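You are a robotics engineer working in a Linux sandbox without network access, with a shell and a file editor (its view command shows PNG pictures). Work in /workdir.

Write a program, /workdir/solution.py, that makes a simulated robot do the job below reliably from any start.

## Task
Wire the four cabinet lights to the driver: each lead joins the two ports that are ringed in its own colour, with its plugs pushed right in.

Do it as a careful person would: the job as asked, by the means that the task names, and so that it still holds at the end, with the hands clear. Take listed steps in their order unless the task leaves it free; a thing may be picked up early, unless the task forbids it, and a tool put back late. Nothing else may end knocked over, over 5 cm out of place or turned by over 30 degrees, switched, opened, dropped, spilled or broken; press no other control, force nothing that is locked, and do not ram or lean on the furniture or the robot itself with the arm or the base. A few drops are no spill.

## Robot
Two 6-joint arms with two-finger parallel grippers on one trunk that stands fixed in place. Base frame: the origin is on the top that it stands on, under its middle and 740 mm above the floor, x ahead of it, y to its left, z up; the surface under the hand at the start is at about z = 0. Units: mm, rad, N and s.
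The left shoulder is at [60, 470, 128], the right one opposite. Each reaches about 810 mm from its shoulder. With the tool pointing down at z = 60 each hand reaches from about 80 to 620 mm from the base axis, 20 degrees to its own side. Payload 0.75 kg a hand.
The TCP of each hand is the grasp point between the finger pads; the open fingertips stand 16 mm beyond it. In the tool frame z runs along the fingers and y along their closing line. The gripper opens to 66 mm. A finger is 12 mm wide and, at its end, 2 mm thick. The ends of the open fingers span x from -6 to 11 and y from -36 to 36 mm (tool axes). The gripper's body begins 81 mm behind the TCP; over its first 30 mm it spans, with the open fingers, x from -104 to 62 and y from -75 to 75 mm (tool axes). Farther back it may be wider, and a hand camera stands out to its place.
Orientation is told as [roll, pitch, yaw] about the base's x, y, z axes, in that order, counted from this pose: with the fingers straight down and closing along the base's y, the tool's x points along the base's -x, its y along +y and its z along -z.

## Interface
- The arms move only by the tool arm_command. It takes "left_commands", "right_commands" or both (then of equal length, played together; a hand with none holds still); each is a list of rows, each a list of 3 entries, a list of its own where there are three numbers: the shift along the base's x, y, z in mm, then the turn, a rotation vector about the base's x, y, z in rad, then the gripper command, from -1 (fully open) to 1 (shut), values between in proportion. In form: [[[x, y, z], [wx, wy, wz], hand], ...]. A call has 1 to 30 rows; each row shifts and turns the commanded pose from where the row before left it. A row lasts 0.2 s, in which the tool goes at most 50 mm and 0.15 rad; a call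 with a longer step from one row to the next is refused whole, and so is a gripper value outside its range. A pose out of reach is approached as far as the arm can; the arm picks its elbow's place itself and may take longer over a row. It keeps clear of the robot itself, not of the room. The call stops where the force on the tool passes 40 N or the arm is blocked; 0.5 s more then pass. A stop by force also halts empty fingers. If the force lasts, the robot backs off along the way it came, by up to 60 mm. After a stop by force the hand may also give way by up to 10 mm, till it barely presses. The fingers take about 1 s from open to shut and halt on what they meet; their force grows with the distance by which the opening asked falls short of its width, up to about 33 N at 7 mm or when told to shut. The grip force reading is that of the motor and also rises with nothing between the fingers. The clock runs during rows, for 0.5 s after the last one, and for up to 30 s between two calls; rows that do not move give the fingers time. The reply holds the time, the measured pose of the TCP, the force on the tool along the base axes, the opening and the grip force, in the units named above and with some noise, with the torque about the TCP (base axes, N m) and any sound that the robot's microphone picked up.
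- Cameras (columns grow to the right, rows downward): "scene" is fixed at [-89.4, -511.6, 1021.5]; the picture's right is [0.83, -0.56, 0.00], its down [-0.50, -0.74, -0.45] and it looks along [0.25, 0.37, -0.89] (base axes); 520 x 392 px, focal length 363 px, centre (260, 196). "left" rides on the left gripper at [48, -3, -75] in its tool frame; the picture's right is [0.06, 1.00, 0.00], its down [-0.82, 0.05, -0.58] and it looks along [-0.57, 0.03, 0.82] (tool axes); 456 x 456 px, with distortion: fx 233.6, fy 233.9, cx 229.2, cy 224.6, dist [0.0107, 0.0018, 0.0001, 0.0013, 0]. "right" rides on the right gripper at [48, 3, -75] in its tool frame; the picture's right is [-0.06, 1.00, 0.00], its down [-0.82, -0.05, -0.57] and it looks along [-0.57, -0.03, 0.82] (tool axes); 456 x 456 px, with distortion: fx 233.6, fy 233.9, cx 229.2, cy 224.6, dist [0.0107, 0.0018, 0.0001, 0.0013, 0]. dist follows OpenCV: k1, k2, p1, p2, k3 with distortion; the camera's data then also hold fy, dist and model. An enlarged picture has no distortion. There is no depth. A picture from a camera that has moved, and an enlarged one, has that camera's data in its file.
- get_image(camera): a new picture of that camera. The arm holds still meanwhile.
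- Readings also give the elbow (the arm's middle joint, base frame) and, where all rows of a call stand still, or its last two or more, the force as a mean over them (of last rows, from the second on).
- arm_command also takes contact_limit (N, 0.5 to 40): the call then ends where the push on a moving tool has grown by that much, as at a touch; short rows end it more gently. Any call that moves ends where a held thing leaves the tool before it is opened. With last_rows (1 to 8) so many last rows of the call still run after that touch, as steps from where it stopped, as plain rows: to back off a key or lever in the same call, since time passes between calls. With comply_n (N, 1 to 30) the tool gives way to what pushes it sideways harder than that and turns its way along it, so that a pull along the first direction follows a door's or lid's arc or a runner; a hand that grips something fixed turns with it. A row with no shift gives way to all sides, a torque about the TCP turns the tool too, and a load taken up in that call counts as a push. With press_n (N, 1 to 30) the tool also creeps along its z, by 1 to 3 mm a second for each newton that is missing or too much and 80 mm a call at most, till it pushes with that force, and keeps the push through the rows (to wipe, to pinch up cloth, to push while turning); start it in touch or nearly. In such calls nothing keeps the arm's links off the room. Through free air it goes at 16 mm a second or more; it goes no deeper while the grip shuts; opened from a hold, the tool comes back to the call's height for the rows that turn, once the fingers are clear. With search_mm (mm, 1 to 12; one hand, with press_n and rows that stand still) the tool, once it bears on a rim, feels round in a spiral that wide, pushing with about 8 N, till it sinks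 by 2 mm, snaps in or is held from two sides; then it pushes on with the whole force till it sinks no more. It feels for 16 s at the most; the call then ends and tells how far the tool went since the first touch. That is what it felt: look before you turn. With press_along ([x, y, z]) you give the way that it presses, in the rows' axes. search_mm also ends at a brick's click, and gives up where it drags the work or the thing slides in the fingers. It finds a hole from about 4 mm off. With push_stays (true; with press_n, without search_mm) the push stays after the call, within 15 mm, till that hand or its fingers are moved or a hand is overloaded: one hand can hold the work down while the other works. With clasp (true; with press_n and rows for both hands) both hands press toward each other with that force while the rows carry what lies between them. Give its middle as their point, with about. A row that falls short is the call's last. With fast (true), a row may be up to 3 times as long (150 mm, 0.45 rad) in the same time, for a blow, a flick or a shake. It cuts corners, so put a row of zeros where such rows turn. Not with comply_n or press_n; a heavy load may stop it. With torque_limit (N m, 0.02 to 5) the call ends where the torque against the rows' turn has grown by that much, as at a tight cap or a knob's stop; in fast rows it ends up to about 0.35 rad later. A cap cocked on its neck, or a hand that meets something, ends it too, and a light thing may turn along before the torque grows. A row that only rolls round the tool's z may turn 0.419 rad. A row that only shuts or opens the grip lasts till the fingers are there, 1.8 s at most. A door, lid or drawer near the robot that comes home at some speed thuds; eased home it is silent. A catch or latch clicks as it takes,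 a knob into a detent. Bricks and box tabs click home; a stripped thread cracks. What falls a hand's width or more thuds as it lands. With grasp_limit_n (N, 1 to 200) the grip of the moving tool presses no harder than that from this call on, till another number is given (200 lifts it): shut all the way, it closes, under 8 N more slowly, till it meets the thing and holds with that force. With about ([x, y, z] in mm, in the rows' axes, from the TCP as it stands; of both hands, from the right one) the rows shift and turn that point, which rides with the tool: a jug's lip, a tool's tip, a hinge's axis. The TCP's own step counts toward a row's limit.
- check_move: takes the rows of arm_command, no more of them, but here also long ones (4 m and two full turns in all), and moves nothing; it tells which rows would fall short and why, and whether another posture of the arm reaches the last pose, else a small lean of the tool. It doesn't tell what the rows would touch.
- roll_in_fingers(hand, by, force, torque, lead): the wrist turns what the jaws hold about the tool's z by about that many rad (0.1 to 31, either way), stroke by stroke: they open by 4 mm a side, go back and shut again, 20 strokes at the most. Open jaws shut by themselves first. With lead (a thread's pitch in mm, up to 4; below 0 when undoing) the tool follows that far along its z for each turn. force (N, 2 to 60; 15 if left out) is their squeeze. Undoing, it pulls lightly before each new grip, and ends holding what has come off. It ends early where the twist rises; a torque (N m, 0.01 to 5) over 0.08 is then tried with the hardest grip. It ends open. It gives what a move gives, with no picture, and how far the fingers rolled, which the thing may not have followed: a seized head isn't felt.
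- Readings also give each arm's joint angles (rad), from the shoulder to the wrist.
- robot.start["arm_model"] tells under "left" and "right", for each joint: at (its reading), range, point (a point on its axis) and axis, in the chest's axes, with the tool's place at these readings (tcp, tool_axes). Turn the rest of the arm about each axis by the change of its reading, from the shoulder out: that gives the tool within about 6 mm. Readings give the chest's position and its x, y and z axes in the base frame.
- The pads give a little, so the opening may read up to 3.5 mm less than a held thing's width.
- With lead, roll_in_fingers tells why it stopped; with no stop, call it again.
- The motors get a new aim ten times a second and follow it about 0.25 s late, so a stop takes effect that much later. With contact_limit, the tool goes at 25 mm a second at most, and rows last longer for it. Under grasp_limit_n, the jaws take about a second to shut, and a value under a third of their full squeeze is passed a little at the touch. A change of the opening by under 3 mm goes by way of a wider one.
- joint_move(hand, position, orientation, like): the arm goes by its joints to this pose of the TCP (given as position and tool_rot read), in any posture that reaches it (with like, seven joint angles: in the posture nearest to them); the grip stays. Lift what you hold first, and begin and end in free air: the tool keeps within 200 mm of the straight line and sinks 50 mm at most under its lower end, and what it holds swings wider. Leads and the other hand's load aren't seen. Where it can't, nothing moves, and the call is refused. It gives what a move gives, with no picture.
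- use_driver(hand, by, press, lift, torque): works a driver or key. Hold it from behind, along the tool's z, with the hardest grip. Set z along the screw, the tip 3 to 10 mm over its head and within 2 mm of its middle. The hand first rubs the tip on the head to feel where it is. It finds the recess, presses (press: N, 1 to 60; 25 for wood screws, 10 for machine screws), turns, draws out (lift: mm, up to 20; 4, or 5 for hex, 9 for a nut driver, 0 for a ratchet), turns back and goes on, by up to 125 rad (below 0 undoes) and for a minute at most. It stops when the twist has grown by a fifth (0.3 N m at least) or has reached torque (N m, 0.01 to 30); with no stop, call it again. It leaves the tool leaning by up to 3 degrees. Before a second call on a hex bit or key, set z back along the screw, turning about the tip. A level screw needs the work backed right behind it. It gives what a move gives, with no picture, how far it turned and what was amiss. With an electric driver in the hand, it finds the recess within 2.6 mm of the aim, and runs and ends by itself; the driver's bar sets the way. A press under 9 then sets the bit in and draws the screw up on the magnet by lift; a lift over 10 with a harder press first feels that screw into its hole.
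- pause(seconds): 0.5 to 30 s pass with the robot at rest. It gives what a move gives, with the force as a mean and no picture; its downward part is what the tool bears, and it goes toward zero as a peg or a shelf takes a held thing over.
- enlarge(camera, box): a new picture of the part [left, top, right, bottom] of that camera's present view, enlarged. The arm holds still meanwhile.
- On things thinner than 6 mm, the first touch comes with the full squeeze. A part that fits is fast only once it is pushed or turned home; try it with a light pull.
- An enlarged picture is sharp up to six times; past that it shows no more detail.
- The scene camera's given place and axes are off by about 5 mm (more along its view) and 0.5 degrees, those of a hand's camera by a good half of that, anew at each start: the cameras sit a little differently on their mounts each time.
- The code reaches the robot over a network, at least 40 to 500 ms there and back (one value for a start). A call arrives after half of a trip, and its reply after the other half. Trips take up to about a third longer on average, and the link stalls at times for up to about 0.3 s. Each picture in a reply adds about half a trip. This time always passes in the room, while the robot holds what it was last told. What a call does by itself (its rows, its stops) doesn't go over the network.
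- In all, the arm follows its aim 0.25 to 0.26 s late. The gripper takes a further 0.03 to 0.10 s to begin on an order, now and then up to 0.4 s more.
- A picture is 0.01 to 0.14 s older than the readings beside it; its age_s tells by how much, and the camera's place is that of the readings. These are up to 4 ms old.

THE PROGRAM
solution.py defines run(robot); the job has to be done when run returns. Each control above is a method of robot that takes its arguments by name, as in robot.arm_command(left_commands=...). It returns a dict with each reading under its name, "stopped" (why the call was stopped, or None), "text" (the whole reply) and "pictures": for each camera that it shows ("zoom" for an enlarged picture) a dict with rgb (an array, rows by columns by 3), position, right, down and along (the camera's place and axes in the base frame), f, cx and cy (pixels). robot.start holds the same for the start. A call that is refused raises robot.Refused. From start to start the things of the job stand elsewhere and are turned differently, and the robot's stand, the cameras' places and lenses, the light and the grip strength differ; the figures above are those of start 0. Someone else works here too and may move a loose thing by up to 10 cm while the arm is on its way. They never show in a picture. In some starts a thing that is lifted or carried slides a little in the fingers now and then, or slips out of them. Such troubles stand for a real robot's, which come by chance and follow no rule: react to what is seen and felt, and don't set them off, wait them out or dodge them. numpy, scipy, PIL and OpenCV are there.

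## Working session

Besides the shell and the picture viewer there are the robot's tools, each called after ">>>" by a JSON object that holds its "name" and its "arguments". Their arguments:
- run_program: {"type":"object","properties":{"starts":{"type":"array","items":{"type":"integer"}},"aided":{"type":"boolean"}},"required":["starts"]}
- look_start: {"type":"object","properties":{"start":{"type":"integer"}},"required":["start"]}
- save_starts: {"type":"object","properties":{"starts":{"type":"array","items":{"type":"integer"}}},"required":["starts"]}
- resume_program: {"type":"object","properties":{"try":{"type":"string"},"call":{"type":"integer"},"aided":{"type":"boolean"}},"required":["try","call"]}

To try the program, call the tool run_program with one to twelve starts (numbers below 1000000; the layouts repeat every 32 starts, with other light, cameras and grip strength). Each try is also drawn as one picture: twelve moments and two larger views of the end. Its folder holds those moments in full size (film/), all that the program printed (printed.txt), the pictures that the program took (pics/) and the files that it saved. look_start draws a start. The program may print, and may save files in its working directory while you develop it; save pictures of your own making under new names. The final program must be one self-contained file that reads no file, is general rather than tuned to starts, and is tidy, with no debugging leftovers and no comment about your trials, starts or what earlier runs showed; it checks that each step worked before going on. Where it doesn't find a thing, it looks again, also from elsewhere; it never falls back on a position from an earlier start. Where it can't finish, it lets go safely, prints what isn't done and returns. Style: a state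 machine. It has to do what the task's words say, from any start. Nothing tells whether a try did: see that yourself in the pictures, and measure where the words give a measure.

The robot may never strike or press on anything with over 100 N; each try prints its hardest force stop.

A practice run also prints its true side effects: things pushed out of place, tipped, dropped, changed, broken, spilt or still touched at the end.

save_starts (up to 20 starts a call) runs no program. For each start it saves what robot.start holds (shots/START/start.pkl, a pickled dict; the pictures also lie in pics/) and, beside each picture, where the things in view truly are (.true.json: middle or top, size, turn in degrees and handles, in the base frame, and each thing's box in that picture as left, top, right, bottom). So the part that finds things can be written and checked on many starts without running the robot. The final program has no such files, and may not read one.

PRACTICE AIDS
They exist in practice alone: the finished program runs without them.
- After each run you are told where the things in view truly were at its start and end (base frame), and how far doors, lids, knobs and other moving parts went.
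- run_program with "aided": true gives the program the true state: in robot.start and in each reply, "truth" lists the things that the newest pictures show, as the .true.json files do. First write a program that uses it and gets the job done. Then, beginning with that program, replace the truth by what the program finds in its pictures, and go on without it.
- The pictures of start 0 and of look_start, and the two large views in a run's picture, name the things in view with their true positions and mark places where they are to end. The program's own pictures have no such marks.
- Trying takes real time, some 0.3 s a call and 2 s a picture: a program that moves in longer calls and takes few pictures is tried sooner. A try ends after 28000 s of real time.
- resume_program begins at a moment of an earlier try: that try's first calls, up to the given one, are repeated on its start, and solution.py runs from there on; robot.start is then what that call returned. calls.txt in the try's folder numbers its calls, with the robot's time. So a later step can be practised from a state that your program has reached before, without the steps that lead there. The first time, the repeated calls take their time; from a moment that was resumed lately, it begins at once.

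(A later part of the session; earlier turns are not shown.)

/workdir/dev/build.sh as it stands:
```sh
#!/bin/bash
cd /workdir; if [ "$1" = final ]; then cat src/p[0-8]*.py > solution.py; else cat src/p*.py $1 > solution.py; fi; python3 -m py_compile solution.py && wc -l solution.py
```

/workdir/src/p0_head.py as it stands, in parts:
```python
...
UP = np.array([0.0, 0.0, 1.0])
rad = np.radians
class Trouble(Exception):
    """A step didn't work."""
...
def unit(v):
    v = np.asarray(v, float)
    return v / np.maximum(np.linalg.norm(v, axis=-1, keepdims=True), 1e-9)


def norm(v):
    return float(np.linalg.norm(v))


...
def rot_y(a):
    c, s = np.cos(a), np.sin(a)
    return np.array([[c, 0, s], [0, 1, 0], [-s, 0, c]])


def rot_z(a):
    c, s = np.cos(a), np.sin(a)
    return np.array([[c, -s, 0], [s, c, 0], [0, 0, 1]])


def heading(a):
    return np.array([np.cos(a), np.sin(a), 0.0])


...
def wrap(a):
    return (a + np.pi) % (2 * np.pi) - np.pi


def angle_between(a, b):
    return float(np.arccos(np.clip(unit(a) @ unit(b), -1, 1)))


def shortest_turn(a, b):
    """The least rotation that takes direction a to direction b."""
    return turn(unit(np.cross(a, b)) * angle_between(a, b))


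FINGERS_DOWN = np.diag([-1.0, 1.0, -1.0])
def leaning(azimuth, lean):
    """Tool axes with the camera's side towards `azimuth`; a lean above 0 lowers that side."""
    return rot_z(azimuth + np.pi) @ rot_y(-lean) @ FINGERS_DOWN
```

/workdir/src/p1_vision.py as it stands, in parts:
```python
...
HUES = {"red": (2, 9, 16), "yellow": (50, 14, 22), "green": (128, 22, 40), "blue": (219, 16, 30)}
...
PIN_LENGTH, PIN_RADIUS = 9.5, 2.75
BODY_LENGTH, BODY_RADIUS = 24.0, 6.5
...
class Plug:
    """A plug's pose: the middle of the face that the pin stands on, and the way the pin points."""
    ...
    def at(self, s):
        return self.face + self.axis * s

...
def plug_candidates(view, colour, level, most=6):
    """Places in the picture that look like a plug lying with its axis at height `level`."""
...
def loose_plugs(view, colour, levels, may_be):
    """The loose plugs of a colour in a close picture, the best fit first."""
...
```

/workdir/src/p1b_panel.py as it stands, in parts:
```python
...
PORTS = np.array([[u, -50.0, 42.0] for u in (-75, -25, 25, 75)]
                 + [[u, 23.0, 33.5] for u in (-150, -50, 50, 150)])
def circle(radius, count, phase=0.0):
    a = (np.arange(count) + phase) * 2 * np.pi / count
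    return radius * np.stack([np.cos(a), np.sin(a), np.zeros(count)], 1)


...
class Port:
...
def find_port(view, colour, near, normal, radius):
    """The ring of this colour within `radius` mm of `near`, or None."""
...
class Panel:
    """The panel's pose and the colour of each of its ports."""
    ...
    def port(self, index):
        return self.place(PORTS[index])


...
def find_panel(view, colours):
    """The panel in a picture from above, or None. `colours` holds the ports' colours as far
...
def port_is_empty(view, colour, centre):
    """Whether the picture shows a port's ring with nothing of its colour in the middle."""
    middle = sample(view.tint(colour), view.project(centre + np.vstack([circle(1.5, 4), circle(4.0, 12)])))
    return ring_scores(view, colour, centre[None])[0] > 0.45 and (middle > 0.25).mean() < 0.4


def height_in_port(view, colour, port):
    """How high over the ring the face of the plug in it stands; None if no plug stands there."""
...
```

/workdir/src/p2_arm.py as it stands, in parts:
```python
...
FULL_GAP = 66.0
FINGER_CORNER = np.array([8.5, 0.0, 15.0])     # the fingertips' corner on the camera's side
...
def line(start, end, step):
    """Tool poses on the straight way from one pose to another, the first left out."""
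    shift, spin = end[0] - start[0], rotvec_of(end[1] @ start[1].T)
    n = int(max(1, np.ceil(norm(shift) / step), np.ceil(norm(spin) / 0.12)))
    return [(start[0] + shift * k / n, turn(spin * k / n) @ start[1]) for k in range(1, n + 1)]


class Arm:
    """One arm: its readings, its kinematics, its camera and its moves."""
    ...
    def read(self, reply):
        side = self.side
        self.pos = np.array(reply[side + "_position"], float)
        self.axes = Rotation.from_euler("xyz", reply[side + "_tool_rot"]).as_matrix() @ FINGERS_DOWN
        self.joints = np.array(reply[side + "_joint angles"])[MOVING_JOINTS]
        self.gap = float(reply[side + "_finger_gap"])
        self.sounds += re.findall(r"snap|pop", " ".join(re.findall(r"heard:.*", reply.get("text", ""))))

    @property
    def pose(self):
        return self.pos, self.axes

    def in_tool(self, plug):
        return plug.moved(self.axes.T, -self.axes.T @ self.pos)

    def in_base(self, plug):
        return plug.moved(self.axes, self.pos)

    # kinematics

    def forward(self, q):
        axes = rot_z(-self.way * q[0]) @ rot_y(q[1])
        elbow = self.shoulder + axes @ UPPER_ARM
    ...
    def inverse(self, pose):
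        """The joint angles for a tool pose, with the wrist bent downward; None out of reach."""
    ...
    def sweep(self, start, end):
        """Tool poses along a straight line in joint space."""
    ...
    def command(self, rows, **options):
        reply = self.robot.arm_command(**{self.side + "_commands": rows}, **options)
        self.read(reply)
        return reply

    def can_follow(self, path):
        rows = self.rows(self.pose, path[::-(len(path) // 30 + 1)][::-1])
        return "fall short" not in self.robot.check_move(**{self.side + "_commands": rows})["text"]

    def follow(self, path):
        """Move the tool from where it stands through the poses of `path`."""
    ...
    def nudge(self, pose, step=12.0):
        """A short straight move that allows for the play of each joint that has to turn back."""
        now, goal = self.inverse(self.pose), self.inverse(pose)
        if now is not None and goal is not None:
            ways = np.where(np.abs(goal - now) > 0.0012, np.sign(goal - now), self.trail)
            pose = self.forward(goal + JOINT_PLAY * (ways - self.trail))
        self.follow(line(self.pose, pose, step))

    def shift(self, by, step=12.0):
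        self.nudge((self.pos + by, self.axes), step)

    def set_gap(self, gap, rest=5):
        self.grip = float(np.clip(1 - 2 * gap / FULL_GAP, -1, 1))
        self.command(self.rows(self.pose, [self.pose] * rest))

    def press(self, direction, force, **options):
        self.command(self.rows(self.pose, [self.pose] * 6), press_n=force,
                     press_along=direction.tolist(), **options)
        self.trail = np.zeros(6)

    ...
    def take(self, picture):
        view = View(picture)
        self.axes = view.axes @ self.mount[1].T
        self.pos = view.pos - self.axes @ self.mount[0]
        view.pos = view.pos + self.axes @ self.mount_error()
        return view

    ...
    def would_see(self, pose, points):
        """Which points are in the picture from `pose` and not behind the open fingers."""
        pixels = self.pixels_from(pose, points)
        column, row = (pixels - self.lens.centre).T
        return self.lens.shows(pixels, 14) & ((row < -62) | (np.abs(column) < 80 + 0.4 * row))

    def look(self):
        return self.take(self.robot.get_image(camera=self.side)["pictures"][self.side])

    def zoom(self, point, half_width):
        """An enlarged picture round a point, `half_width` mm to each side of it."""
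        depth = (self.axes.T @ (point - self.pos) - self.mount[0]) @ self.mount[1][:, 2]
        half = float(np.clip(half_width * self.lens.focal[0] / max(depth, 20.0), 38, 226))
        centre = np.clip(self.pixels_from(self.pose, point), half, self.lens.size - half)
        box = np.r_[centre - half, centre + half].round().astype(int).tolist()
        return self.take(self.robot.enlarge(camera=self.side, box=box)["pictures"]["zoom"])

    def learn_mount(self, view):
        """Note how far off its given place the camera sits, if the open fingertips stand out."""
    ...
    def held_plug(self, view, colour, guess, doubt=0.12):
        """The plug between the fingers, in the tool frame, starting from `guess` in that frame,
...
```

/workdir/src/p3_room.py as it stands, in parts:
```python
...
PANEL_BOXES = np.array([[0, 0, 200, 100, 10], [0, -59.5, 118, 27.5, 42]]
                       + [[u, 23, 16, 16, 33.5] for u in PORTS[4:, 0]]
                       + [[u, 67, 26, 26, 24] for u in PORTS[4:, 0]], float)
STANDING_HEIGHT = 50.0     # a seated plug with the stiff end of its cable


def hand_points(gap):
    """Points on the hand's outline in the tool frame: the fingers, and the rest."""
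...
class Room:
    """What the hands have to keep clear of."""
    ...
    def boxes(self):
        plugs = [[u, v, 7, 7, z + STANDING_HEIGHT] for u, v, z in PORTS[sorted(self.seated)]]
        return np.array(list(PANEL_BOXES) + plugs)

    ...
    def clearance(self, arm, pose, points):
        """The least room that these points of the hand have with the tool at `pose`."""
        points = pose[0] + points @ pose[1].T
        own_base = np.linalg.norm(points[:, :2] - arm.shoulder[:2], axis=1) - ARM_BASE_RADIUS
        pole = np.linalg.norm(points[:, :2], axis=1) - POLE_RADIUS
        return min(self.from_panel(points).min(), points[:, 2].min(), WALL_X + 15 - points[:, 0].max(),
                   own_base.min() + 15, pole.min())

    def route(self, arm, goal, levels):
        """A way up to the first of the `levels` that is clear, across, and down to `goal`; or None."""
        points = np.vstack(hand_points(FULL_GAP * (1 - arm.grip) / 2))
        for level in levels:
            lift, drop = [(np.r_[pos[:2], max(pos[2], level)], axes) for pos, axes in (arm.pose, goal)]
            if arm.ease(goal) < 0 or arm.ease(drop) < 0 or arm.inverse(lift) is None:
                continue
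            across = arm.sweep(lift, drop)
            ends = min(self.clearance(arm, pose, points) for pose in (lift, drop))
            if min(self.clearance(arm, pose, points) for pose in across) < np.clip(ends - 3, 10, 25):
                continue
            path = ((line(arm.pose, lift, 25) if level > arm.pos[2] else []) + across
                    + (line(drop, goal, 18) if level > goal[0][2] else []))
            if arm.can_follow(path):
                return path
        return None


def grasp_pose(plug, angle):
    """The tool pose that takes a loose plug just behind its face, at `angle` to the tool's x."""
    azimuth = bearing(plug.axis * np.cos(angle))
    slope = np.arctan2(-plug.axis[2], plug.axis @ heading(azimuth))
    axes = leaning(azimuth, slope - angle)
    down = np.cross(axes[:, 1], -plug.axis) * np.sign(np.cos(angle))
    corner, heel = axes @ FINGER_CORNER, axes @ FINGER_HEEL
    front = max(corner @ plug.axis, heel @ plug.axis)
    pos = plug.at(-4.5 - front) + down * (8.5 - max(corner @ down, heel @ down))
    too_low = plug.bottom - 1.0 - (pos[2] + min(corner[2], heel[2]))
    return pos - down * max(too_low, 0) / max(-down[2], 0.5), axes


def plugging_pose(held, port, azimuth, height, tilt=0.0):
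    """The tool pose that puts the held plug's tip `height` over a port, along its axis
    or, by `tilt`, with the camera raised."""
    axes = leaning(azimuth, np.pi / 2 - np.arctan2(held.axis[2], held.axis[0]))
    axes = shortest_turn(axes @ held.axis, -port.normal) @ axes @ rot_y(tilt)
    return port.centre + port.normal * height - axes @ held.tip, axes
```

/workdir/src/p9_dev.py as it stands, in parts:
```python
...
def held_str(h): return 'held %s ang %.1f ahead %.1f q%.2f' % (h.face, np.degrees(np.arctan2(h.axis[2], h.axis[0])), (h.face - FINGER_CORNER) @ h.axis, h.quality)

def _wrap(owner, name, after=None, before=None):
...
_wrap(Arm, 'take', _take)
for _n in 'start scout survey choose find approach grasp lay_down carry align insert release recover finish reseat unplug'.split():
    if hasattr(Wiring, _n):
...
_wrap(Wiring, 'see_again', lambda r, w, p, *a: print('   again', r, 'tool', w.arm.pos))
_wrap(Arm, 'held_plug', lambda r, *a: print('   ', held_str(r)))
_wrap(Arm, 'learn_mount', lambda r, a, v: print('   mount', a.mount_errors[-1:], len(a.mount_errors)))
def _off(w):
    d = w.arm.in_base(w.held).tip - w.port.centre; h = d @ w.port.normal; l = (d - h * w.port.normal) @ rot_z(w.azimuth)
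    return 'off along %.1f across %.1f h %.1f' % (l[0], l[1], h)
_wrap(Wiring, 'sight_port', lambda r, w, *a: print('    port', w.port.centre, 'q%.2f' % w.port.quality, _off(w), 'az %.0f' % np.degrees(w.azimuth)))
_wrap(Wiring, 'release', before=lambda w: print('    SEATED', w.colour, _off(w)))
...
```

View /workdir/view/a.png

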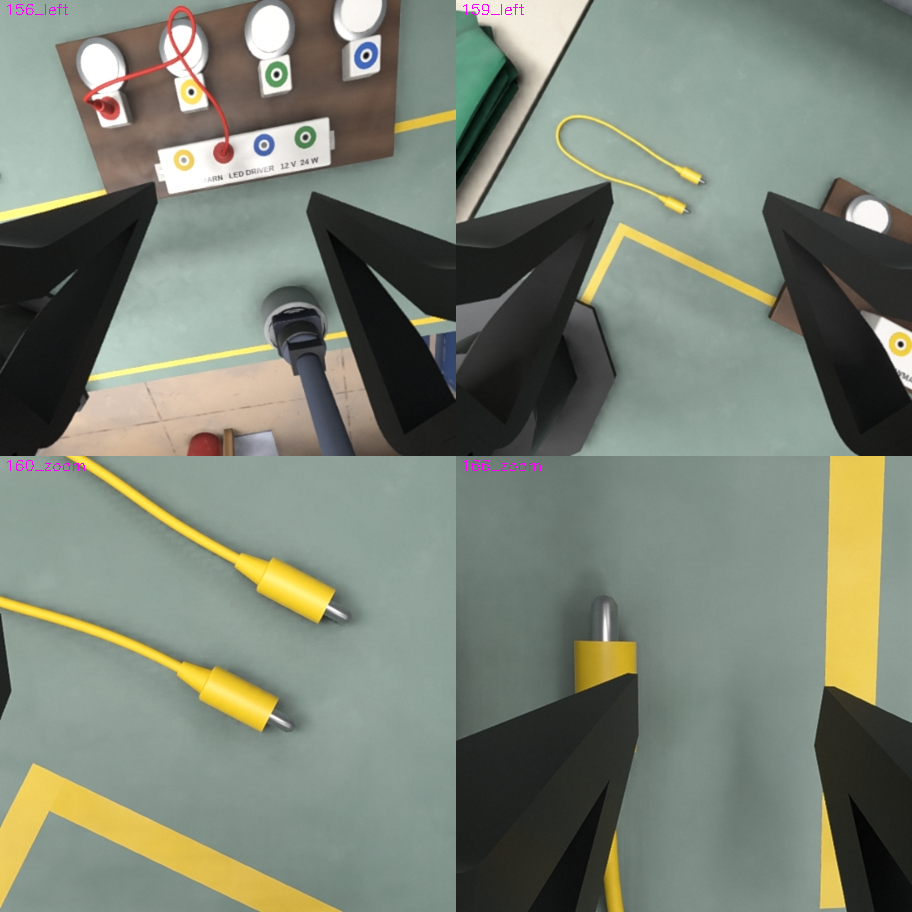

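```bash
cd /workdir; cp -r src src_v2; python3 - <<'EOF'
import re
p='src/p2_arm.py'; s=open(p).read()
s=s.replace('''        self.gap = float(reply[side + "_finger_gap"])
        self.sounds += re.findall(r"snap|pop", " ".join(re.findall(r"heard:.*", reply.get("text", ""))))
''','''        self.gap = float(reply[side + "_finger_gap"])

    def listen(self, reply):
        self.sounds += re.findall(r"snap|pop", " ".join(re.findall(r"heard:.*", reply.get("text", ""))))
        return reply
''')
s=s.replace('''        reply = self.robot.arm_command(**{self.side + "_commands": rows}, **options)
''','''        reply = self.listen(self.robot.arm_command(**{self.side + "_commands": rows}, **options))
''')
s=s.replace('''return "fall short" not in self.robot.check_move(**{self.side + "_commands": rows})["text"]''','''return "fall short" not in self.listen(self.robot.check_move(**{self.side + "_commands": rows}))["text"]''')
s=s.replace('''self.take(self.robot.get_image(camera=self.side)["pictures"][self.side])''','''self.take(self.listen(self.robot.get_image(camera=self.side))["pictures"][self.side])''')
s=s.replace('''self.take(self.robot.enlarge(camera=self.side, box=box)["pictures"]["zoom"])''','''self.take(self.listen(self.robot.enlarge(camera=self.side, box=box))["pictures"]["zoom"])''')
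s=s.replace('''    def in_tool(self, plug):''','''    @property
    def holds_plug(self):
        return self.grip > 0.9 and 8.0 < self.gap < 16.0

    def in_tool(self, plug):''')
open(p,'w').write(s)

p='src/p3_room.py'; s=open(p).read()
s=s.replace('''STANDING_HEIGHT = 50.0     # a seated plug with the stiff end of its cable
''','''STANDING_HEIGHT = 50.0     # a seated plug with the stiff end of its cable
ARCH_HEIGHT, ARCH_LEAN = 195.0, 70.0     # how high a wired lead stands, and how far it may lean out
LEAD_SPAN = 255.0          # how far apart the tails of a lead's plugs may be taken
''')
old=s[s.index("    def route(self"):s.index("def grasp_pose")]
new='''    def in_arches(self, pose, points):
        """How deep these points of the hand reach into the space where the wired leads stand."""
        depth = 0.0
        for colour in HUES if self.panel else ():
            ends = [self.panel.port(i)[:2] for i in self.seated if self.panel.colours[i] == colour]
            if len(ends) == 2:
                places = pose[0] + points @ pose[1].T
                span, offset = ends[1] - ends[0], places[:, :2] - ends[0]
                aside = np.linalg.norm(offset - np.clip(offset @ span / (span @ span), 0, 1)[:, None] * span, axis=1)
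                depth = max(depth, np.minimum(ARCH_LEAN - aside, ARCH_HEIGHT - places[:, 2]).max())
        return depth

    def route(self, arm, goal, levels, anchor=None):
        """A way up to one of the `levels`, across, and down to `goal`; or None.
        With `anchor`, the hand holds a lead whose other end is seated there."""
        points, options = np.vstack(hand_points(FULL_GAP * (1 - arm.grip) / 2)), []
        for level in levels:
            lift, drop = [(np.r_[pos[:2], max(pos[2], level)], axes) for pos, axes in (arm.pose, goal)]
            if arm.ease(goal) < 0 or arm.ease(drop) < 0 or arm.inverse(lift) is None:
                continue
            across = arm.sweep(lift, drop)
            ends = min(self.clearance(arm, pose, points) for pose in (lift, drop))
            if min(self.clearance(arm, pose, points) for pose in across) < np.clip(ends - 3, 10, 25):
                continue
            if anchor is not None:
                spans = [norm(pos - anchor - UP * STANDING_HEIGHT) for pos, _ in [arm.pose, lift] + across]
                if max(spans) > max(LEAD_SPAN, spans[0] + 10):
                    continue
            path = ((line(arm.pose, lift, 25) if level > arm.pos[2] else []) + across
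                    + (line(drop, goal, 18) if level > goal[0][2] else []))
            options.append((max(self.in_arches(pose, points) for pose in across) + 0.02 * level, path))
        for _, path in sorted(options, key=lambda option: option[0]):
            if arm.can_follow(path):
                return path
        return None


'''
s=s.replace(old,new)
open(p,'w').write(s)

p='src/p1_vision.py'; s=open(p).read()
s=s.replace('''    @property
    def bottom(self):''','''    @property
    def slant(self):
        """Of a plug in the tool frame: its angle to the tool's x."""
        return float(np.arctan2(self.axis[2], self.axis[0]))

    @property
    def bottom(self):''')
open(p,'w').write(s)
s=open('src/p3_room.py').read().replace("np.pi / 2 - np.arctan2(held.axis[2], held.axis[0])","np.pi / 2 - held.slant"); open('src/p3_room.py','w').write(s)
EOF
cat > src/p4_job.py <<'EOF'


# ---------------------------------------------------------------- the job

GOOD_ANGLES = rad([40, 35])       # of a plug to the tool's x: it can be plugged in from such a grip
SPARE_ANGLES = rad([20, 0, 180])  # grips for tight places; the plug is then laid down and taken anew
USUAL_GRIP = Plug([11.2, 0.0, 19.7], rot_y(-GOOD_ANGLES[0])[:, 0])
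PICK_GAP = 27.0
LEAD_REACH = 200.0                # how far from its seated end a lead's other plug may be laid
PLUGGING_FORCE = 14.0
HOME_HEIGHT = 2.0                 # a plug whose face stands higher over its ring isn't right in
MOST_SETBACKS = 30


class Wiring:
    """A state machine: each state is a method that does one step, checks it and gives the next."""

    def __init__(self, robot):
        self.robot = robot
        self.sounds = []
        self.arms = [Arm(robot, side, self.sounds) for side in ("left", "right")]
        self.arm = self.arms[0]
        self.room = Room()
        self.colours = [None] * len(PORTS)
        self.last_seen = {}
        self.setbacks = self.misses = 0
        self.colour = self.index = self.port = self.azimuth = self.angle = self.held = None
        self.plugs = []

    def run(self):
        state = self.start
        while state:
            try:
                state = state()
            except (Trouble, self.robot.Refused) as trouble:
                print("Setback:", trouble)
                self.setbacks += 1
                state = self.recover if self.setbacks <= MOST_SETBACKS else self.finish

    # helpers

    def go(self, goal, levels=(0, 150, 185, 220)):
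        path = self.room.route(self.arm, goal, levels, self.anchor() if self.held else None)
        if path:
            self.arm.follow(path)
        return bool(path)

    def park(self):
        arm = self.arm
        if not self.go((np.array([330.0, 400.0 * arm.way, 230.0]), FINGERS_DOWN)):
            raise Trouble("the %s arm has no way to its rest" % arm.side)

    def look_at(self, points, distance, attempt=0):
        """A picture of these points from above; each attempt takes it from another side."""
        arm, middle = self.arm, points.mean(0)
        now, options = arm.inverse(arm.pose), []
        hand = np.vstack(hand_points(FULL_GAP))
        for azimuth, lean, sight, side in itertools.product(rad(np.arange(0, 360, 20)), rad([0, -18, -36]),
                                                            rad([8, 28]), rad([-15, 0, 15])):
            axes = leaning(azimuth, lean)
            ray = axes @ unit([-np.sin(sight), np.sin(side), np.cos(sight)])
            pose = (middle - ray * distance - axes @ arm.mount[0], axes)
            if arm.ease(pose) > 0.12 and pose[0][2] > 150:
                cost = (12 * (1 - arm.would_see(pose, points).mean()) + 3 * angle_between(ray, -UP)
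                        + 0.1 * self.room.in_arches(pose, hand) + 0.3 * norm(arm.inverse(pose) - now)
                        + np.cos(azimuth - 2.1 * attempt) * (attempt > 0))
                options.append((cost, pose))
        for _, pose in sorted(options, key=lambda option: option[0])[:60]:
            if self.room.clearance(arm, pose, hand) > 25 and self.go(pose):
                return arm.look()
        raise Trouble("the %s arm has no place to look from" % arm.side)

    def ports_of(self, colour):
        return [i for i, c in enumerate(self.colours) if c == colour]

    def anchor(self):
        """Where the present lead's seated end is, if it has one."""
        seated = [i for i in self.ports_of(self.colour) if i in self.room.seated]
        return self.room.panel.port(seated[0]) if seated else None

    def spot_plugs(self, view, colour):
        """The loose plugs of a colour in a wide picture, each checked in an enlarged one."""
        panel = self.room.panel
        fixed = [] if panel is None else [panel.port(i) + UP * height for i in self.ports_of(colour)
                                          for height in ((0, 15, 30) if i in self.room.seated else (0,))]

        def may_be(plug):
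            sight = plug.middle - view.pos
            return all(angle_between(sight, point - view.pos) * norm(sight) > 15 for point in fixed)

        plugs, zoomed = [], []
        for guess in filter(may_be, plug_candidates(view, colour, 9.0, 10)):
            if len(zoomed) < 4 and all(norm(guess.middle - place) > 48 for place in zoomed):
                zoomed.append(guess.middle)
                for plug in loose_plugs(self.arm.zoom(guess.middle, 75), colour, (9.0, 40.0), may_be):
                    if all(norm(plug.middle - other.middle) > 11 for other in plugs):
                        plugs.append(plug)
            if len(plugs) + len(self.room.seated & set(self.ports_of(colour))) >= 2:
                break
        return plugs

    def see_again(self, plug, half_width=42, within=32):
        view = self.arm.zoom(plug.middle, half_width)
        found = loose_plugs(view, self.colour, (plug.middle[2],), lambda p: norm(p.middle - plug.middle) < within)
        if not found:
            raise Trouble("the %s plug isn't where it was" % self.colour)
        return min(found, key=lambda p: norm(p.middle - plug.middle) + 20 * angle_between(p.axis, plug.axis))

    def grasp_room(self, pose):
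        """By how much a grasp has more room than it needs."""
        body = hand_points(PICK_GAP)[1]
        from_panel = self.room.from_panel(pose[0] + body @ pose[1].T).min()
        return min(self.room.clearance(self.arm, pose, body) - 12, from_panel - 20, 200 * self.arm.ease(pose) - 20)

    def check_grip(self):
        if not self.arm.holds_plug:
            raise Trouble("the %s plug isn't between the fingers" % self.colour)

    def measure_grip(self):
        """See how the plug lies in the fingers, and tell whether it can be plugged in like that."""
        arm = self.arm
        self.check_grip()
        self.held = arm.held_plug(arm.zoom(arm.in_base(self.held).at(-12), 32), self.colour, self.held)
        return self.grip_will_do()

    def grip_will_do(self):
        ahead = (self.held.face - FINGER_CORNER) @ self.held.axis
        return self.held.quality > 0.5 and 1.8 < ahead < 14 and rad(29) < self.held.slant < rad(70)

    def azimuths(self, held):
        """The sides from which the hand can work at the present port, the roomiest first."""
        arm, room, options = self.arm, self.room, []
        fingers, body = hand_points(2 * BODY_RADIUS)
        hand = np.vstack([fingers, body])
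        standing = room.boxes()[len(PANEL_BOXES):]
        for azimuth in rad(np.arange(0, 360, 10)):
            home = plugging_pose(held, self.port, azimuth, -PIN_LENGTH)
            ease = min(arm.ease(home), arm.ease(plugging_pose(held, self.port, azimuth, 38, rad(15))))
            free = room.clearance(arm, home, body)
            if ease < 0.05 or free < 5:
                continue
            aside = room.from_panel(home[0] + hand @ home[1].T, standing).min() if len(standing) else 45
            cost = (0.4 * room.in_arches(home, body) - min(aside, 45) - min(free, 20) - 60 * min(ease, 0.3)
                    + 8 * abs(wrap(azimuth - arm.way * np.pi / 2)))
            options.append((cost, azimuth))
        return [azimuth for _, azimuth in sorted(options)]

    def note_port(self, port):
        if port is None:
            raise Trouble("the %s port can't be made out" % self.colour)
        self.room.panel.origin += port.centre - self.room.panel.port(self.index)
        self.port = port

    def sight_port(self, radius, half_width):
        """Measure the held plug and its port in one picture."""
        arm = self.arm
        self.check_grip()
        view = arm.zoom((arm.in_base(self.held).tail + self.port.centre - UP * 8) / 2, half_width)
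        slid, turned = [arm.held_plug(view, self.colour, self.held, doubt) for doubt in (0.004, 0.12)]
        self.held = turned if abs(turned.slant - slid.slant) > rad(7) and turned.quality >= slid.quality else slid
        self.note_port(find_port(view, self.colour, self.port.centre, self.port.normal, radius))

    def standing_height(self, radius):
        """How high the face of the plug in the present port stands over the ring, if that can be seen."""
        view = self.arm.zoom(self.port.centre + UP * 16, 30 + radius)
        self.port = find_port(view, self.colour, self.port.centre, self.port.normal, radius) or self.port
        return height_in_port(view, self.colour, self.port)

    def tip_offset(self):
        """The pin's tip from the port's middle: towards the hand's side, across that, and up."""
        offset = self.arm.in_base(self.held).tip - self.port.centre
        return offset @ shortest_turn(UP, self.port.normal) @ rot_z(self.azimuth)

    def aim(self, along, height, step):
        pos, axes = plugging_pose(self.held, self.port, self.azimuth, height)
        self.arm.nudge((pos + along * heading(self.azimuth), axes), step)

    def steer(self, along, height, within):
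        for _ in range(4):
            self.aim(along, height, 8.0)
            miss = self.tip_offset() - [along, 0, height]
            if norm(miss[:2]) < within and abs(miss[2]) < 2.0:
                break

    def rise(self, by):
        """Lift the hand, also where it has been pressing on something."""
        arm, goal = self.arm, self.arm.pos[2] + by
        for _ in range(4):
            if arm.pos[2] < goal - 5:
                arm.shift(UP * (goal - arm.pos[2]))

    def lower_to_touch(self, most):
        arm, start, stalls = self.arm, self.arm.pose, 0
        while stalls < 2 and arm.pos[2] > start[0][2] - most:
            before = arm.pos[2]
            arm.nudge((np.r_[start[0][:2], before - 3.5], start[1]), 3.5)
            stalls = stalls + 1 if before - arm.pos[2] < 1.2 else 0

    # states

    def start(self):
        for self.arm in self.arms:
            self.arm.set_gap(FULL_GAP, 1)
            self.park()
        return self.scout

    def scout(self):
        """Each hand looks over its own side of the bench for leads."""
        for self.arm in self.arms:
            area = np.array([[x, y * self.arm.way, 0.0] for x in (220, 340, 460, 580) for y in (290, 410, 530)])
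            view = self.look_at(area, 320)
            self.arm.learn_mount(view)
            for colour in HUES:
                if colour not in self.last_seen:
                    plugs = self.spot_plugs(view, colour)
                    if plugs:
                        self.last_seen[colour] = np.mean([plug.middle for plug in plugs], 0)
            self.park()
        self.arm = self.arms[0]
        return self.survey

    def survey(self):
        """Find the panel, its ports' colours and which ports are empty."""
        self.arm.set_gap(FULL_GAP, 1)
        panel = self.room.panel or Panel(np.array([320.0, 0.0, 0.0]), rot_z(-np.pi / 2), self.colours)
        for attempt in range(6):
            view = self.look_at(panel.place(PORTS), 310, attempt)
            seen = find_panel(view, self.colours)
            if seen:
                panel = self.room.panel = seen
                self.colours = seen.colours
                self.room.seated -= {i for i in self.room.seated
                                     if port_is_empty(view, self.colours[i], seen.port(i))}
                if all(self.colours):
                    return self.choose
        raise Trouble("the panel's ports can't be made out")

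    def choose(self):
        """Finish the lead that is begun; else take the one that reaches farthest in, outer port first."""
        jobs, panel = [], self.room.panel
        for colour in HUES:
            empty = [i for i in self.ports_of(colour) if i not in self.room.seated]
            if empty:
                arm = self.arms[int(self.last_seen.get(colour, panel.port(empty[0]))[1] < 0)]
                depth = {i: -PORTS[i, 0] * np.sign(panel.axes[1, 0]) * arm.way for i in empty}
                jobs.append((len(empty), arm is not self.arm, -max(depth.values()), min(empty, key=depth.get), arm))
        if not jobs:
            return self.finish
        *_, self.index, arm = min(jobs, key=lambda job: job[:4])
        self.colour = self.colours[self.index]
        if arm is self.arm:
            return self.find
        self.park()
        self.arm = arm
        return self.survey

    def find(self):
        """Look for the lead's loose plugs: where they should be, and then all about."""
        arm, anchor = self.arm, self.anchor()
        first = self.last_seen.get(self.colour, np.array([380.0, 400.0 * arm.way, 0.0]))
        if anchor is not None:
            toward = (first - anchor) * [1, 1, 0]
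            first = anchor + unit(toward) * min(norm(toward), 190)
        places = [first, first] + [np.array([x, y * arm.way, 0.0]) for y in (280, 80, 460) for x in (290, 460)]
        for attempt, place in enumerate(places):
            view = self.look_at(place * [1, 1, 0] + np.vstack([circle(50, 4), circle(110, 8)]), 300, attempt)
            arm.learn_mount(view)
            self.plugs = self.spot_plugs(view, self.colour)
            if self.plugs:
                self.last_seen[self.colour] = self.plugs[0].middle
                return self.approach
        raise Trouble("no loose %s plug is to be seen" % self.colour)

    def approach(self):
        """Bring the open fingers over the plug that is easiest to take."""
        arm, options = self.arm, []
        for plug in self.plugs:
            for rank, angle in enumerate(np.r_[GOOD_ANGLES, SPARE_ANGLES]):
                room = self.grasp_room(grasp_pose(plug, angle))
                if room > 0:
                    options.append((rank - plug.quality - min(room, 10) / 20, angle, plug))
        for _, angle, plug in sorted(options, key=lambda option: option[0]):
            pos, axes = grasp_pose(plug, angle)
            if self.go((pos + UP * 75, axes)):
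                plug = self.see_again(plug, 70, 55)
                arm.set_gap(PICK_GAP, 1)
                pos, axes = grasp_pose(plug, angle)
                arm.nudge((pos + UP * 24, axes))
                self.plugs, self.angle = [plug], angle
                return self.grasp
        raise Trouble("no grip on the %s plug is within reach" % self.colour)

    def grasp(self):
        """Go down round the plug, shut the fingers and lift it."""
        arm, plug = self.arm, self.plugs[0]
        for attempt in range(4):
            plug = self.see_again(plug)
            pos, axes = grasp_pose(plug, self.angle)
            off = pos - arm.pos
            if attempt and norm(off[:2]) < 1.6 and off[2] > -2.2:
                break
            arm.nudge((pos, axes), 6.0)
        taken = arm.in_tool(plug)
        self.held, self.misses = Plug(taken.face * [1, 0, 1], taken.axis * [1, 0, 1]), 0
        arm.set_gap(0.0, 6)
        self.check_grip()
        self.rise(55)
        self.check_grip()
        return self.carry if self.angle < np.pi / 2 and self.measure_grip() else self.lay_down

    def lay_down(self):
        """Lay the held plug on the bench where there is room for a good grip."""
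        arm, anchor, options = self.arm, self.anchor(), []
        now = arm.in_base(self.held)
        for x, y, way in itertools.product(range(200, 561, 30), range(0, 521, 30), rad(np.arange(0, 360, 20))):
            plug = Plug([x, y * arm.way, BODY_RADIUS], heading(way))
            if anchor is not None and norm(plug.at(-70) - anchor) > LEAD_REACH - 40:
                continue
            cost = norm((plug.middle - now.middle)[:2]) + 70 * angle_between(plug.axis, now.axis)
            options.append((cost, plug))
        for _, plug in sorted(options, key=lambda option: option[0]):
            if (self.room.from_panel(np.array([plug.tip, plug.tail])).min() < 35
                    or self.grasp_room(grasp_pose(plug, GOOD_ANGLES[0])) < 8):
                continue
            axes = grasp_pose(plug, self.held.slant)[1]
            pos = plug.face - axes @ self.held.face
            if self.grasp_room((pos, axes)) > 0 and self.go((pos + UP * 45, axes), (0, 100, 140, 180, 220)):
                break
        else:
            raise Trouble("there is no room to lay the %s plug down" % self.colour)
        arm.nudge((pos + UP * 10, axes))
        self.lower_to_touch(25)
        plug, reversed_grip, self.held = arm.in_base(self.held), abs(self.held.slant) > np.pi / 2, None
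        self.last_seen[self.colour] = plug.middle
        arm.set_gap(PICK_GAP - 7)
        if reversed_grip:
            self.rise(70)
            return self.survey
        self.plugs, self.angle = [plug], GOOD_ANGLES[0]
        pos, axes = grasp_pose(plug, self.angle)
        arm.nudge((pos + UP * 5, axes))
        return self.grasp

    def carry(self):
        """Bring the plug over its port, with the hand on the side that has most room."""
        self.port = Port(self.room.panel.port(self.index), UP, 0.0)
        for self.azimuth in self.azimuths(self.held):
            if self.go(plugging_pose(self.held, self.port, self.azimuth, 38, rad(15)), (130, 160, 190, 220)):
                if not self.measure_grip():
                    return self.lay_down
                self.sight_port(40, 75)
                return self.align
        raise Trouble("the %s port is out of reach" % self.colour)

    def align(self):
        """Steer the pin over the hole by what the camera sees. A push makes the tip
        creep away from the hand, so it is set a little to the hand's side."""
        self.steer(0.5, 16, 2.0)
        self.sight_port(12, 42)
        for _ in range(3):
            if not self.grip_will_do():
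                self.rise(50)
                return self.lay_down
            self.steer(0.5, 3.5, 0.8)
            self.sight_port(6, 36)
            if norm(self.tip_offset()[:2] - [0.5, 0]) < 1.3:
                break
        return self.insert

    def insert(self):
        """Set the pin down and draw it lightly to the hole's middle till it drops in."""
        self.sounds.clear()
        for along in (0.5, -0.3, -1.0, -1.5):
            self.aim(along, -3.5, 3.0)
            self.sight_port(6, 36)
            if self.tip_offset()[2] < -2.5:
                break
        return self.push

    def push(self):
        """Push the plug home till it snaps."""
        arm = self.arm
        arm.press(-self.port.normal, PLUGGING_FORCE, search_mm=4)
        if "snap" not in self.sounds and self.tip_offset()[2] < -4:
            self.aim(-1.0, self.tip_offset()[2], 3.0)
            arm.press(-self.port.normal, 1.6 * PLUGGING_FORCE)
        if "snap" in self.sounds or self.tip_offset()[2] < -6:
            return self.release
        self.misses += 1
        raise Trouble("the %s plug didn't find its hole" % self.colour)

    def release(self):
        """Let go, draw the fingers back from the plug and its cable, and see that it stands right in."""
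        arm = self.arm
        arm.set_gap(PICK_GAP - 3)
        self.held = None
        self.room.seated.add(self.index)
        arm.shift(UP * 6)
        arm.shift(-45 * arm.axes[:, 2])
        height = self.standing_height(10)
        if height is not None and height > HOME_HEIGHT:
            return self.regrip
        arm.shift(-25 * arm.axes[:, 2] + UP * 60, 25.0)
        return self.survey

    def regrip(self):
        raise Trouble("regrip")

    def recover(self):
        """Get clear after a setback, and take up the work from what is there now."""
        arm = self.arm
        if self.held and arm.holds_plug:
            self.rise(max(100 - arm.pos[2], 0))
            self.misses += 1
            return self.carry if self.misses < 5 and self.measure_grip() else self.lay_down
        if self.held:
            self.last_seen[self.colour], self.held = arm.pos * [1, 1, 0], None
        if arm.gap < PICK_GAP - 7:
            arm.set_gap(PICK_GAP - 3)
        self.rise(max(130 - arm.pos[2], 0))
        return self.survey

    def finish(self):
        for self.arm in self.arms:
            self.park()
        missing = [self.colours[i] or "unknown" for i in range(len(PORTS)) if i not in self.room.seated]
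        print("Not plugged in: " + ", ".join(missing) if missing else "All four lights are wired.")


def run(robot):
    Wiring(robot).run()
EOF
python3 - <<'EOF'
p='/workdir/src/p9_dev.py'; s=open(p).read()
s=s.replace("insert release recover finish reseat unplug","insert push release recover finish regrip unplug inspect")
s=s.replace("_wrap(Arm, 'held_plug', lambda r, *a: print('   ', held_str(r)))","_wrap(Wiring, 'measure_grip', lambda r, w: print('   grip', held_str(w.held), r))")
s=s.replace("_off(w), 'az %.0f' % np.degrees(w.azimuth)))","_off(w), 'az %.0f' % np.degrees(w.azimuth), held_str(w.held)))")
s+='''
MOST_SETBACKS = 6
'''
open(p,'w').write(s)
EOF
dev/build.sh
```

```text
1407 solution.py
```

>>> {"name": "run_program", "arguments": {"starts": [0,1,2,7]}}

```text
start 0: the program ran to its end; ended at 643 s after 489 calls; force stops 5, the hardest at 46 N; side effects: none; picture: runs/017_start0/film.png
truly, at the start (base frame, mm): red light lead middle [321.0, 550.0, 3.0]; red barrel plug middle [315.0, 446.0, 7.0], turned -53.0 degrees; red barrel plug middle [356.0, 454.0, 7.0], turned -165.0 degrees; yellow light lead middle [242.0, 593.0, 3.0]; yellow barrel plug middle [217.0, 475.0, 6.0], turned -10.0 degrees; yellow barrel plug middle [278.0, 514.0, 6.0], turned 179.0 degrees; green light lead middle [437.0, -457.0, 3.0]; green barrel plug middle [416.0, -356.0, 7.0], turned -170.0 degrees; green barrel plug middle [458.0, -356.0, 7.0], turned -27.0 degrees; blue light lead middle [285.0, -461.0, 3.0]; blue barrel plug middle [239.0, -369.0, 7.0], turned -29.0 degrees; blue barrel plug middle [279.0, -358.0, 7.0], turned 3.0 degrees; cabinet light panel middle [251.0, 49.0, 21.0], turned -108.0 degrees
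truly, at the end (base frame, mm): red light lead middle [297.0, 107.0, 97.0]; red barrel plug middle [316.0, 185.0, 46.0], turned -87.0 degrees; yellow light lead middle [283.0, 204.0, 66.0]; yellow barrel plug middle [263.0, 317.0, 6.0], turned -34.0 degrees; green light lead middle [437.0, -457.0, 3.0]; green barrel plug middle [416.0, -356.0, 7.0], turned -170.0 degrees; green barrel plug middle [458.0, -356.0, 7.0], turned -27.0 degrees; blue light lead middle [285.0, -461.0, 3.0]; blue barrel plug middle [239.0, -369.0, 7.0], turned -29.0 degrees; blue barrel plug middle [279.0, -358.0, 7.0], turned 3.0 degrees; cabinet light panel middle [251.0, 48.0, 21.0], turned -108.0 degrees
early
== recover t606 pic140 left yellow 5
      l t609 n11 [254.1 314.5 127.2] F [-0.3  0.1 -5.9] gap 20.5 q5 1.43 ['stops so far: 4, the hardest at 46 N']
== survey t609 pic140 left yellow 5
      l t611 n1 [253.9 313.9 128.2] F [ 0.6 -0.6 -3.2] gap 65.9 q5 1.43 ['stops so far: 4, the hardest at 46 N']
      l t615 n15 [164.1  71.8 264. ] F [-1.2  9.  -4.5] gap 65.9 q5 1.54 ['stops so far: 4, the hardest at 46 N']
   panel (array([234.8,  41.2,  -2.1]), -110, 'yrbgrygb')
== choose t615 pic141 left yellow 5
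== find t615 pic141 left yellow 5
      l t619 n11 [276.2 320.  213.5] F [ 4.  -4.6  3.5] gap 65.9 q5 1.37 ['stops so far: 4, the hardest at 46 N']
   mount [array([-0.7,  3.1,  0.1])] 9
   spot yellow [Plug([260.7 318.   -1.6] brg 54 dip 1 q1.00)]
== approach t619 pic143 left yellow 5
      l t624 n9 [254.  310.8  85.5] F [1.4 0.2 3.8] gap 65.9 q5 1.14 ['stops so far: 4, the hardest at 46 N']
   again Plug([262.1 322.8   2.1] brg 55 dip -1 q1.00) tool [254.3 309.3  84.8]
      l t626 n1 [253.9 310.9  84.3] F [1.3 0.7 2.9] gap 26.8 q5 1.13 ['stops so far: 4, the hardest at 46 N']
      l t628 n5 [252.8 307.5  35. ] F [1.7 0.9 4.1] gap 26.8 q5 0.98 ['stops so far: 4, the hardest at 46 N']
    angle 20
== grasp t628 pic144 left yellow 5
   again Plug([263.7 324.6   3.8] brg 56 dip 2 q1.00) tool [253.5 306.   35.1]
      l t630 n4 [250.7 311.1  14.7] F [-3.6 -2.5 12.3] gap 26.8 q5 0.88 ['stops so far: 4, the hardest at 46 N']
   again Plug([264.6 325.1   4.3] brg 56 dip 0 q1.00) tool [251.3 309.5  14.7]
      l t632 n2 [251.6 310.6  14.2] F [-15.7   6.   23.7] gap 28.4 q5 0.89 ['stops so far: 4, the hardest at 46 N']
   again Plug([264.4 325.2   3.8] brg 56 dip 1 q1.00) tool [252.1 309.3  14.3]
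      l t634 n2 [251.7 310.6  14.1] F [-15.4   0.8  34.6] gap 28.6 q5 0.89 ['stops so far: 4, the hardest at 46 N']
   again Plug([264.6 325.    3.9] brg 56 dip 0 q0.94) tool [252.3 309.1  14.3]
      l t636 n1 [252.6 310.2  14.6] F [0.5 0.9 0.9] gap 28.4 q5 0.89 ['stops so far: 5, the hardest at 46 N', 'stopped in row 1 (left hand): the force on the tool passed its limit at 46 N (the readings are from after the ']
Setback: a move of the left arm ended early
== finish t636 pic148 left yellow 5
      l t641 n23 [328.4 396.9 224.8] F [-1.   0.3 -4.3] gap 27.4 q5 1.57 ['stops so far: 5, the hardest at 46 N']
      r t643 n1 [ 329.7 -400.1  229.9] F [7.9 0.8 3.5] gap 66.1 q5 1.55 ['stops so far: 5, the hardest at 46 N']
Not plugged in: blue, green, yellow, green, blue

start 1: the program ran to its end; ended at 500 s after 341 calls; force stops 6, the hardest at 51 N; side effects: wi yellow lead a is still touched; picture: runs/017_start1/film.png
truly, at the start (base frame, mm): red light lead middle [480.0, 423.0, 3.0]; red barrel plug middle [448.0, 325.0, 7.0], turned -130.0 degrees; red barrel plug middle [490.0, 321.0, 7.0], turned -175.0 degrees; yellow light lead middle [268.0, 543.0, 3.0]; yellow barrel plug middle [241.0, 443.0, 7.0], turned -14.0 degrees; yellow barrel plug middle [283.0, 440.0, 7.0], turned -170.0 degrees; green light lead middle [383.0, -464.0, 3.0]; green barrel plug middle [363.0, -363.0, 7.0], turned -4.0 degrees; blue light lead middle [291.0, -441.0, 3.0]; cabinet light panel middle [256.0, 0.0, 21.0], turned -81.0 degrees
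truly, at the end (base frame, mm): red light lead middle [158.0, 79.0, 98.0]; red barrel plug middle [191.0, 17.0, 56.0], turned -98.0 degrees; yellow light lead middle [373.0, 374.0, 119.0]; yellow barrel plug middle [326.0, 393.0, 214.0], turned -1.0 degrees; yellow barrel plug middle [322.0, 263.0, 11.0], turned 143.0 degrees; green light lead middle [383.0, -464.0, 3.0]; green barrel plug middle [325.0, -380.0, 7.0], turned -147.0 degrees; green barrel plug middle [363.0, -363.0, 7.0], turned -4.0 degrees; blue light lead middle [291.0, -441.0, 3.0]; blue barrel plug middle [262.0, -342.0, 7.0], turned 15.0 degrees
True
== carry t462 pic104 left yellow 0
      l t469 n30 [233.9 114.5 204.3] F [-1.1  7.5 -3.1] gap 11.2 q5 1.07 ['stops so far: 6, the hardest at 51 N']
      l t472 n9 [196.8  72.6 108.9] F [ 0.7 -1.6  4.6] gap 11.2 q5 0.67 ['stops so far: 6, the hardest at 51 N']
   grip held [11.3  0.2 18.9] ang 38.3 ahead 4.6 q0.92 True
    port [183.3  66.5  41.9] q0.98 off along -5.2 across -15.0 h 33.6 az 140 held [11.1  0.3 19.4] ang 38.3 ahead 4.8 q1.00
== align t472 pic106 left yellow 0
      l t475 n4 [176.8  69.3  88.6] F [ 1.5 -1.7  3.6] gap 11.2 q5 0.69 ['stops so far: 6, the hardest at 51 N']
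      l t476 n1 [174.5  71.7  86.5] F [ 0.3 -8.8 -2.7] gap 11.2 q5 0.70 ['stops so far: 6, the hardest at 51 N']
    port [180.2  65.3  42.2] q0.91 off along -1.5 across -2.4 h 13.8 az 140 held [11.2  0.2 19.2] ang 47.1 ahead 4.9 q0.59
      l t479 n2 [173.8  68.8  77.7] F [-0.8  7.   0.6] gap 11.2 q5 0.62 ['stops so far: 6, the hardest at 51 N']
      l t480 n1 [174.3  68.   76.6] F [-1.3  8.2  0.1] gap 11.2 q5 0.62 ['stops so far: 6, the hardest at 51 N']
      l t482 n1 [175.3  68.1  76.9] F [-1.2 -8.9 -2.3] gap 11.2 q5 0.61 ['stops so far: 6, the hardest at 51 N']
    port [181.3  65.5  42.3] q0.37 off along 2.9 across 0.5 h 3.6 az 140 held [11.2  0.2 18.7] ang 40.0 ahead 4.4 q1.00
      l t484 n2 [175.9  69.3  78.2] F [ 0.9 -1.5  4.1] gap 11.2 q5 0.67 ['stops so far: 6, the hardest at 51 N']
      l t485 n1 [174.5  70.6  75.5] F [ 1.2 -1.2  4.1] gap 11.2 q5 0.67 ['stops so far: 6, the hardest at 51 N']
    port [176.5  68.   44.4] q0.35 off along -4.5 across -1.7 h 0.4 az 140 held [11.   0.2 19.2] ang 39.9 ahead 4.6 q0.97
      l t487 n2 [171.2  72.2  79. ] F [ 0.7 -9.1 -4. ] gap 11.2 q5 0.66 ['stops so far: 6, the hardest at 51 N']
      l t488 n1 [169.3  73.9  79.2] F [ 1.6 -9.6 -3.1] gap 11.2 q5 0.67 ['stops so far: 6, the hardest at 51 N']
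    port [180.4  65.2  42. ] q0.61 off along 5.5 across 0.4 h 6.5 az 140 held [10.7  0.2 19.7] ang 40.0 ahead 4.7 q0.73
== insert t488 pic110 left yellow 0
      l t491 n6 [171.8  70.2  71.8] F [-0.7  7.6  2.1] gap 11.2 q5 0.67 ['stops so far: 6, the hardest at 51 N']
Setback: the yellow port can't be made out
== finish t491 pic111 left yellow 0
      l t498 n26 [329.2 394.7 222.8] F [-0.4 -1.  -4.7] gap 11.2 q5 1.56 ['stops so far: 6, the hardest at 51 N']
      r t500 n1 [ 330.2 -400.2  229.4] F [8.2 0.8 4.7] gap 66.0 q5 1.56 ['stops so far: 6, the hardest at 51 N']
Not plugged in: yellow, blue, green, yellow, green, blue

start 2: the simulator could not run this start; take another

start 7: the program ran to its end; ended at 221 s after 192 calls; force stops 0; side effects: none; picture: runs/017_start7/film.png
truly, at the start (base frame, mm): red light lead middle [506.0, 511.0, 3.0]; red barrel plug middle [439.0, 433.0, 7.0], turned -153.0 degrees; red barrel plug middle [475.0, 413.0, 7.0], turned 162.0 degrees; yellow light lead middle [341.0, 494.0, 3.0]; yellow barrel plug middle [317.0, 394.0, 7.0], turned -12.0 degrees; yellow barrel plug middle [359.0, 393.0, 7.0], turned -169.0 degrees; green light lead middle [444.0, -511.0, 3.0]; green barrel plug middle [423.0, -411.0, 7.0], turned -170.0 degrees; green barrel plug middle [465.0, -410.0, 7.0], turned -27.0 degrees; blue light lead middle [311.0, -540.0, 3.0]; blue barrel plug middle [291.0, -439.0, 7.0], turned -45.0 degrees; blue barrel plug middle [333.0, -439.0, 7.0], turned -13.0 degrees; cabinet light panel middle [334.0, 26.0, 21.0], turned -92.0 degrees
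truly, at the end (base frame, mm): red light lead middle [416.0, 65.0, 49.0]; red barrel plug middle [544.0, 43.0, 7.0], turned -54.0 degrees; yellow light lead middle [341.0, 494.0, 3.0]; yellow barrel plug middle [317.0, 394.0, 7.0], turned -12.0 degrees; yellow barrel plug middle [359.0, 393.0, 7.0], turned -169.0 degrees; green light lead middle [444.0, -511.0, 3.0]; green barrel plug middle [423.0, -411.0, 7.0], turned -170.0 degrees; green barrel plug middle [465.0, -410.0, 7.0], turned -27.0 degrees; blue light lead middle [311.0, -540.0, 3.0]; blue barrel plug middle [291.0, -439.0, 7.0], turned -45.0 degrees; blue barrel plug middle [333.0, -439.0, 7.0], turned -13.0 degrees; folded green work t-shirt middle [242.0, 768.0, 29.0], turned -89.0 degrees; cabinet light panel middle [334.0, 26.0, 21.0], turned -92.0 degrees
2 left red 1
   again Plug([463.1  55.8  11.5] brg -110 dip 1 q1.00) tool [470.5  74.2  20. ]
   again Plug([459.7  58.7  11.2] brg -121 dip 0 q0.97) tool [472.6  79.7  20.2]
Setback: the red plug isn't where it was
== recover t158 pic45 left red 1
== survey t164 pic45 left red 1
   panel (array([332.9,   7.1,   9.6]), -96, 'yrbgrygb')
== choose t168 pic46 left red 1
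== find t168 pic46 left red 1
   mount [array([ 3.7, -2.8,  1.6])] 3
   spot red [Plug([542.   44.3 -10.6] brg 31 dip 4 q1.00)]
== approach t175 pic48 left red 1
Setback: no grip on the red plug is within reach
== recover t175 pic48 left red 1
== survey t175 pic48 left red 1
   panel (array([316.7,  18.7,  -2.3]), -98, 'yrbgrygb')
== choose t179 pic49 left red 1
== find t179 pic49 left red 1
   mount [array([ 3.6, -2.8,  1.7])] 4
   spot red [Plug([547.4  49.8  -4.4] brg 31 dip 3 q1.00)]
== approach t182 pic51 left red 1
Setback: no grip on the red plug is within reach
== recover t182 pic51 left red 1
== survey t182 pic51 left red 1
   panel (array([314.9,  18.3,  -1.4]), -97, 'yrbgrygb')
== choose t187 pic52 left red 1
== find t187 pic52 left red 1
   mount [array([ 3.6, -2.8,  1.7])] 5
   spot red [Plug([546.5  49.4  -5.3] brg 31 dip 3 q1.00)]
== approach t190 pic54 left red 1
Setback: no grip on the red plug is within reach
== recover t190 pic54 left red 1
== survey t190 pic54 left red 1
   panel (array([315.6,  18.5,  -1.2]), -97, 'yrbgrygb')
== choose t194 pic55 left red 1
== find t194 pic55 left red 1
   mount [array([ 3.6, -2.8,  1.7])] 6
   spot red [Plug([546.4  49.2  -5.2] brg 31 dip 3 q1.00)]
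== approach t197 pic57 left red 1
Setback: no grip on the red plug is within reach
== recover t197 pic57 left red 1
== survey t197 pic57 left red 1
   panel (array([315.1,  18.5,  -1.2]), -97, 'yrbgrygb')
== choose t202 pic58 left red 1
== find t202 pic58 left red 1
   mount [array([ 3.6, -2.8,  1.7])] 7
   spot red [Plug([546.9  49.6  -4.9] brg 31 dip 3 q1.00)]
== approach t205 pic60 left red 1
Setback: no grip on the red plug is within reach
== recover t205 pic60 left red 1
== survey t205 pic60 left red 1
   panel (array([315.1,  18.5,  -1.4]), -97, 'yrbgrygb')
== choose t210 pic61 left red 1
== find t210 pic61 left red 1
   mount [array([ 3.6, -2.8,  1.7])] 8
   spot red [Plug([546.5  49.7  -5. ] brg 31 dip 4 q1.00)]
== approach t213 pic63 left red 1
Setback: no grip on the red plug is within reach
== finish t213 pic63 left red 1
Not plugged in: yellow, red, blue, green, yellow, green, blue
```

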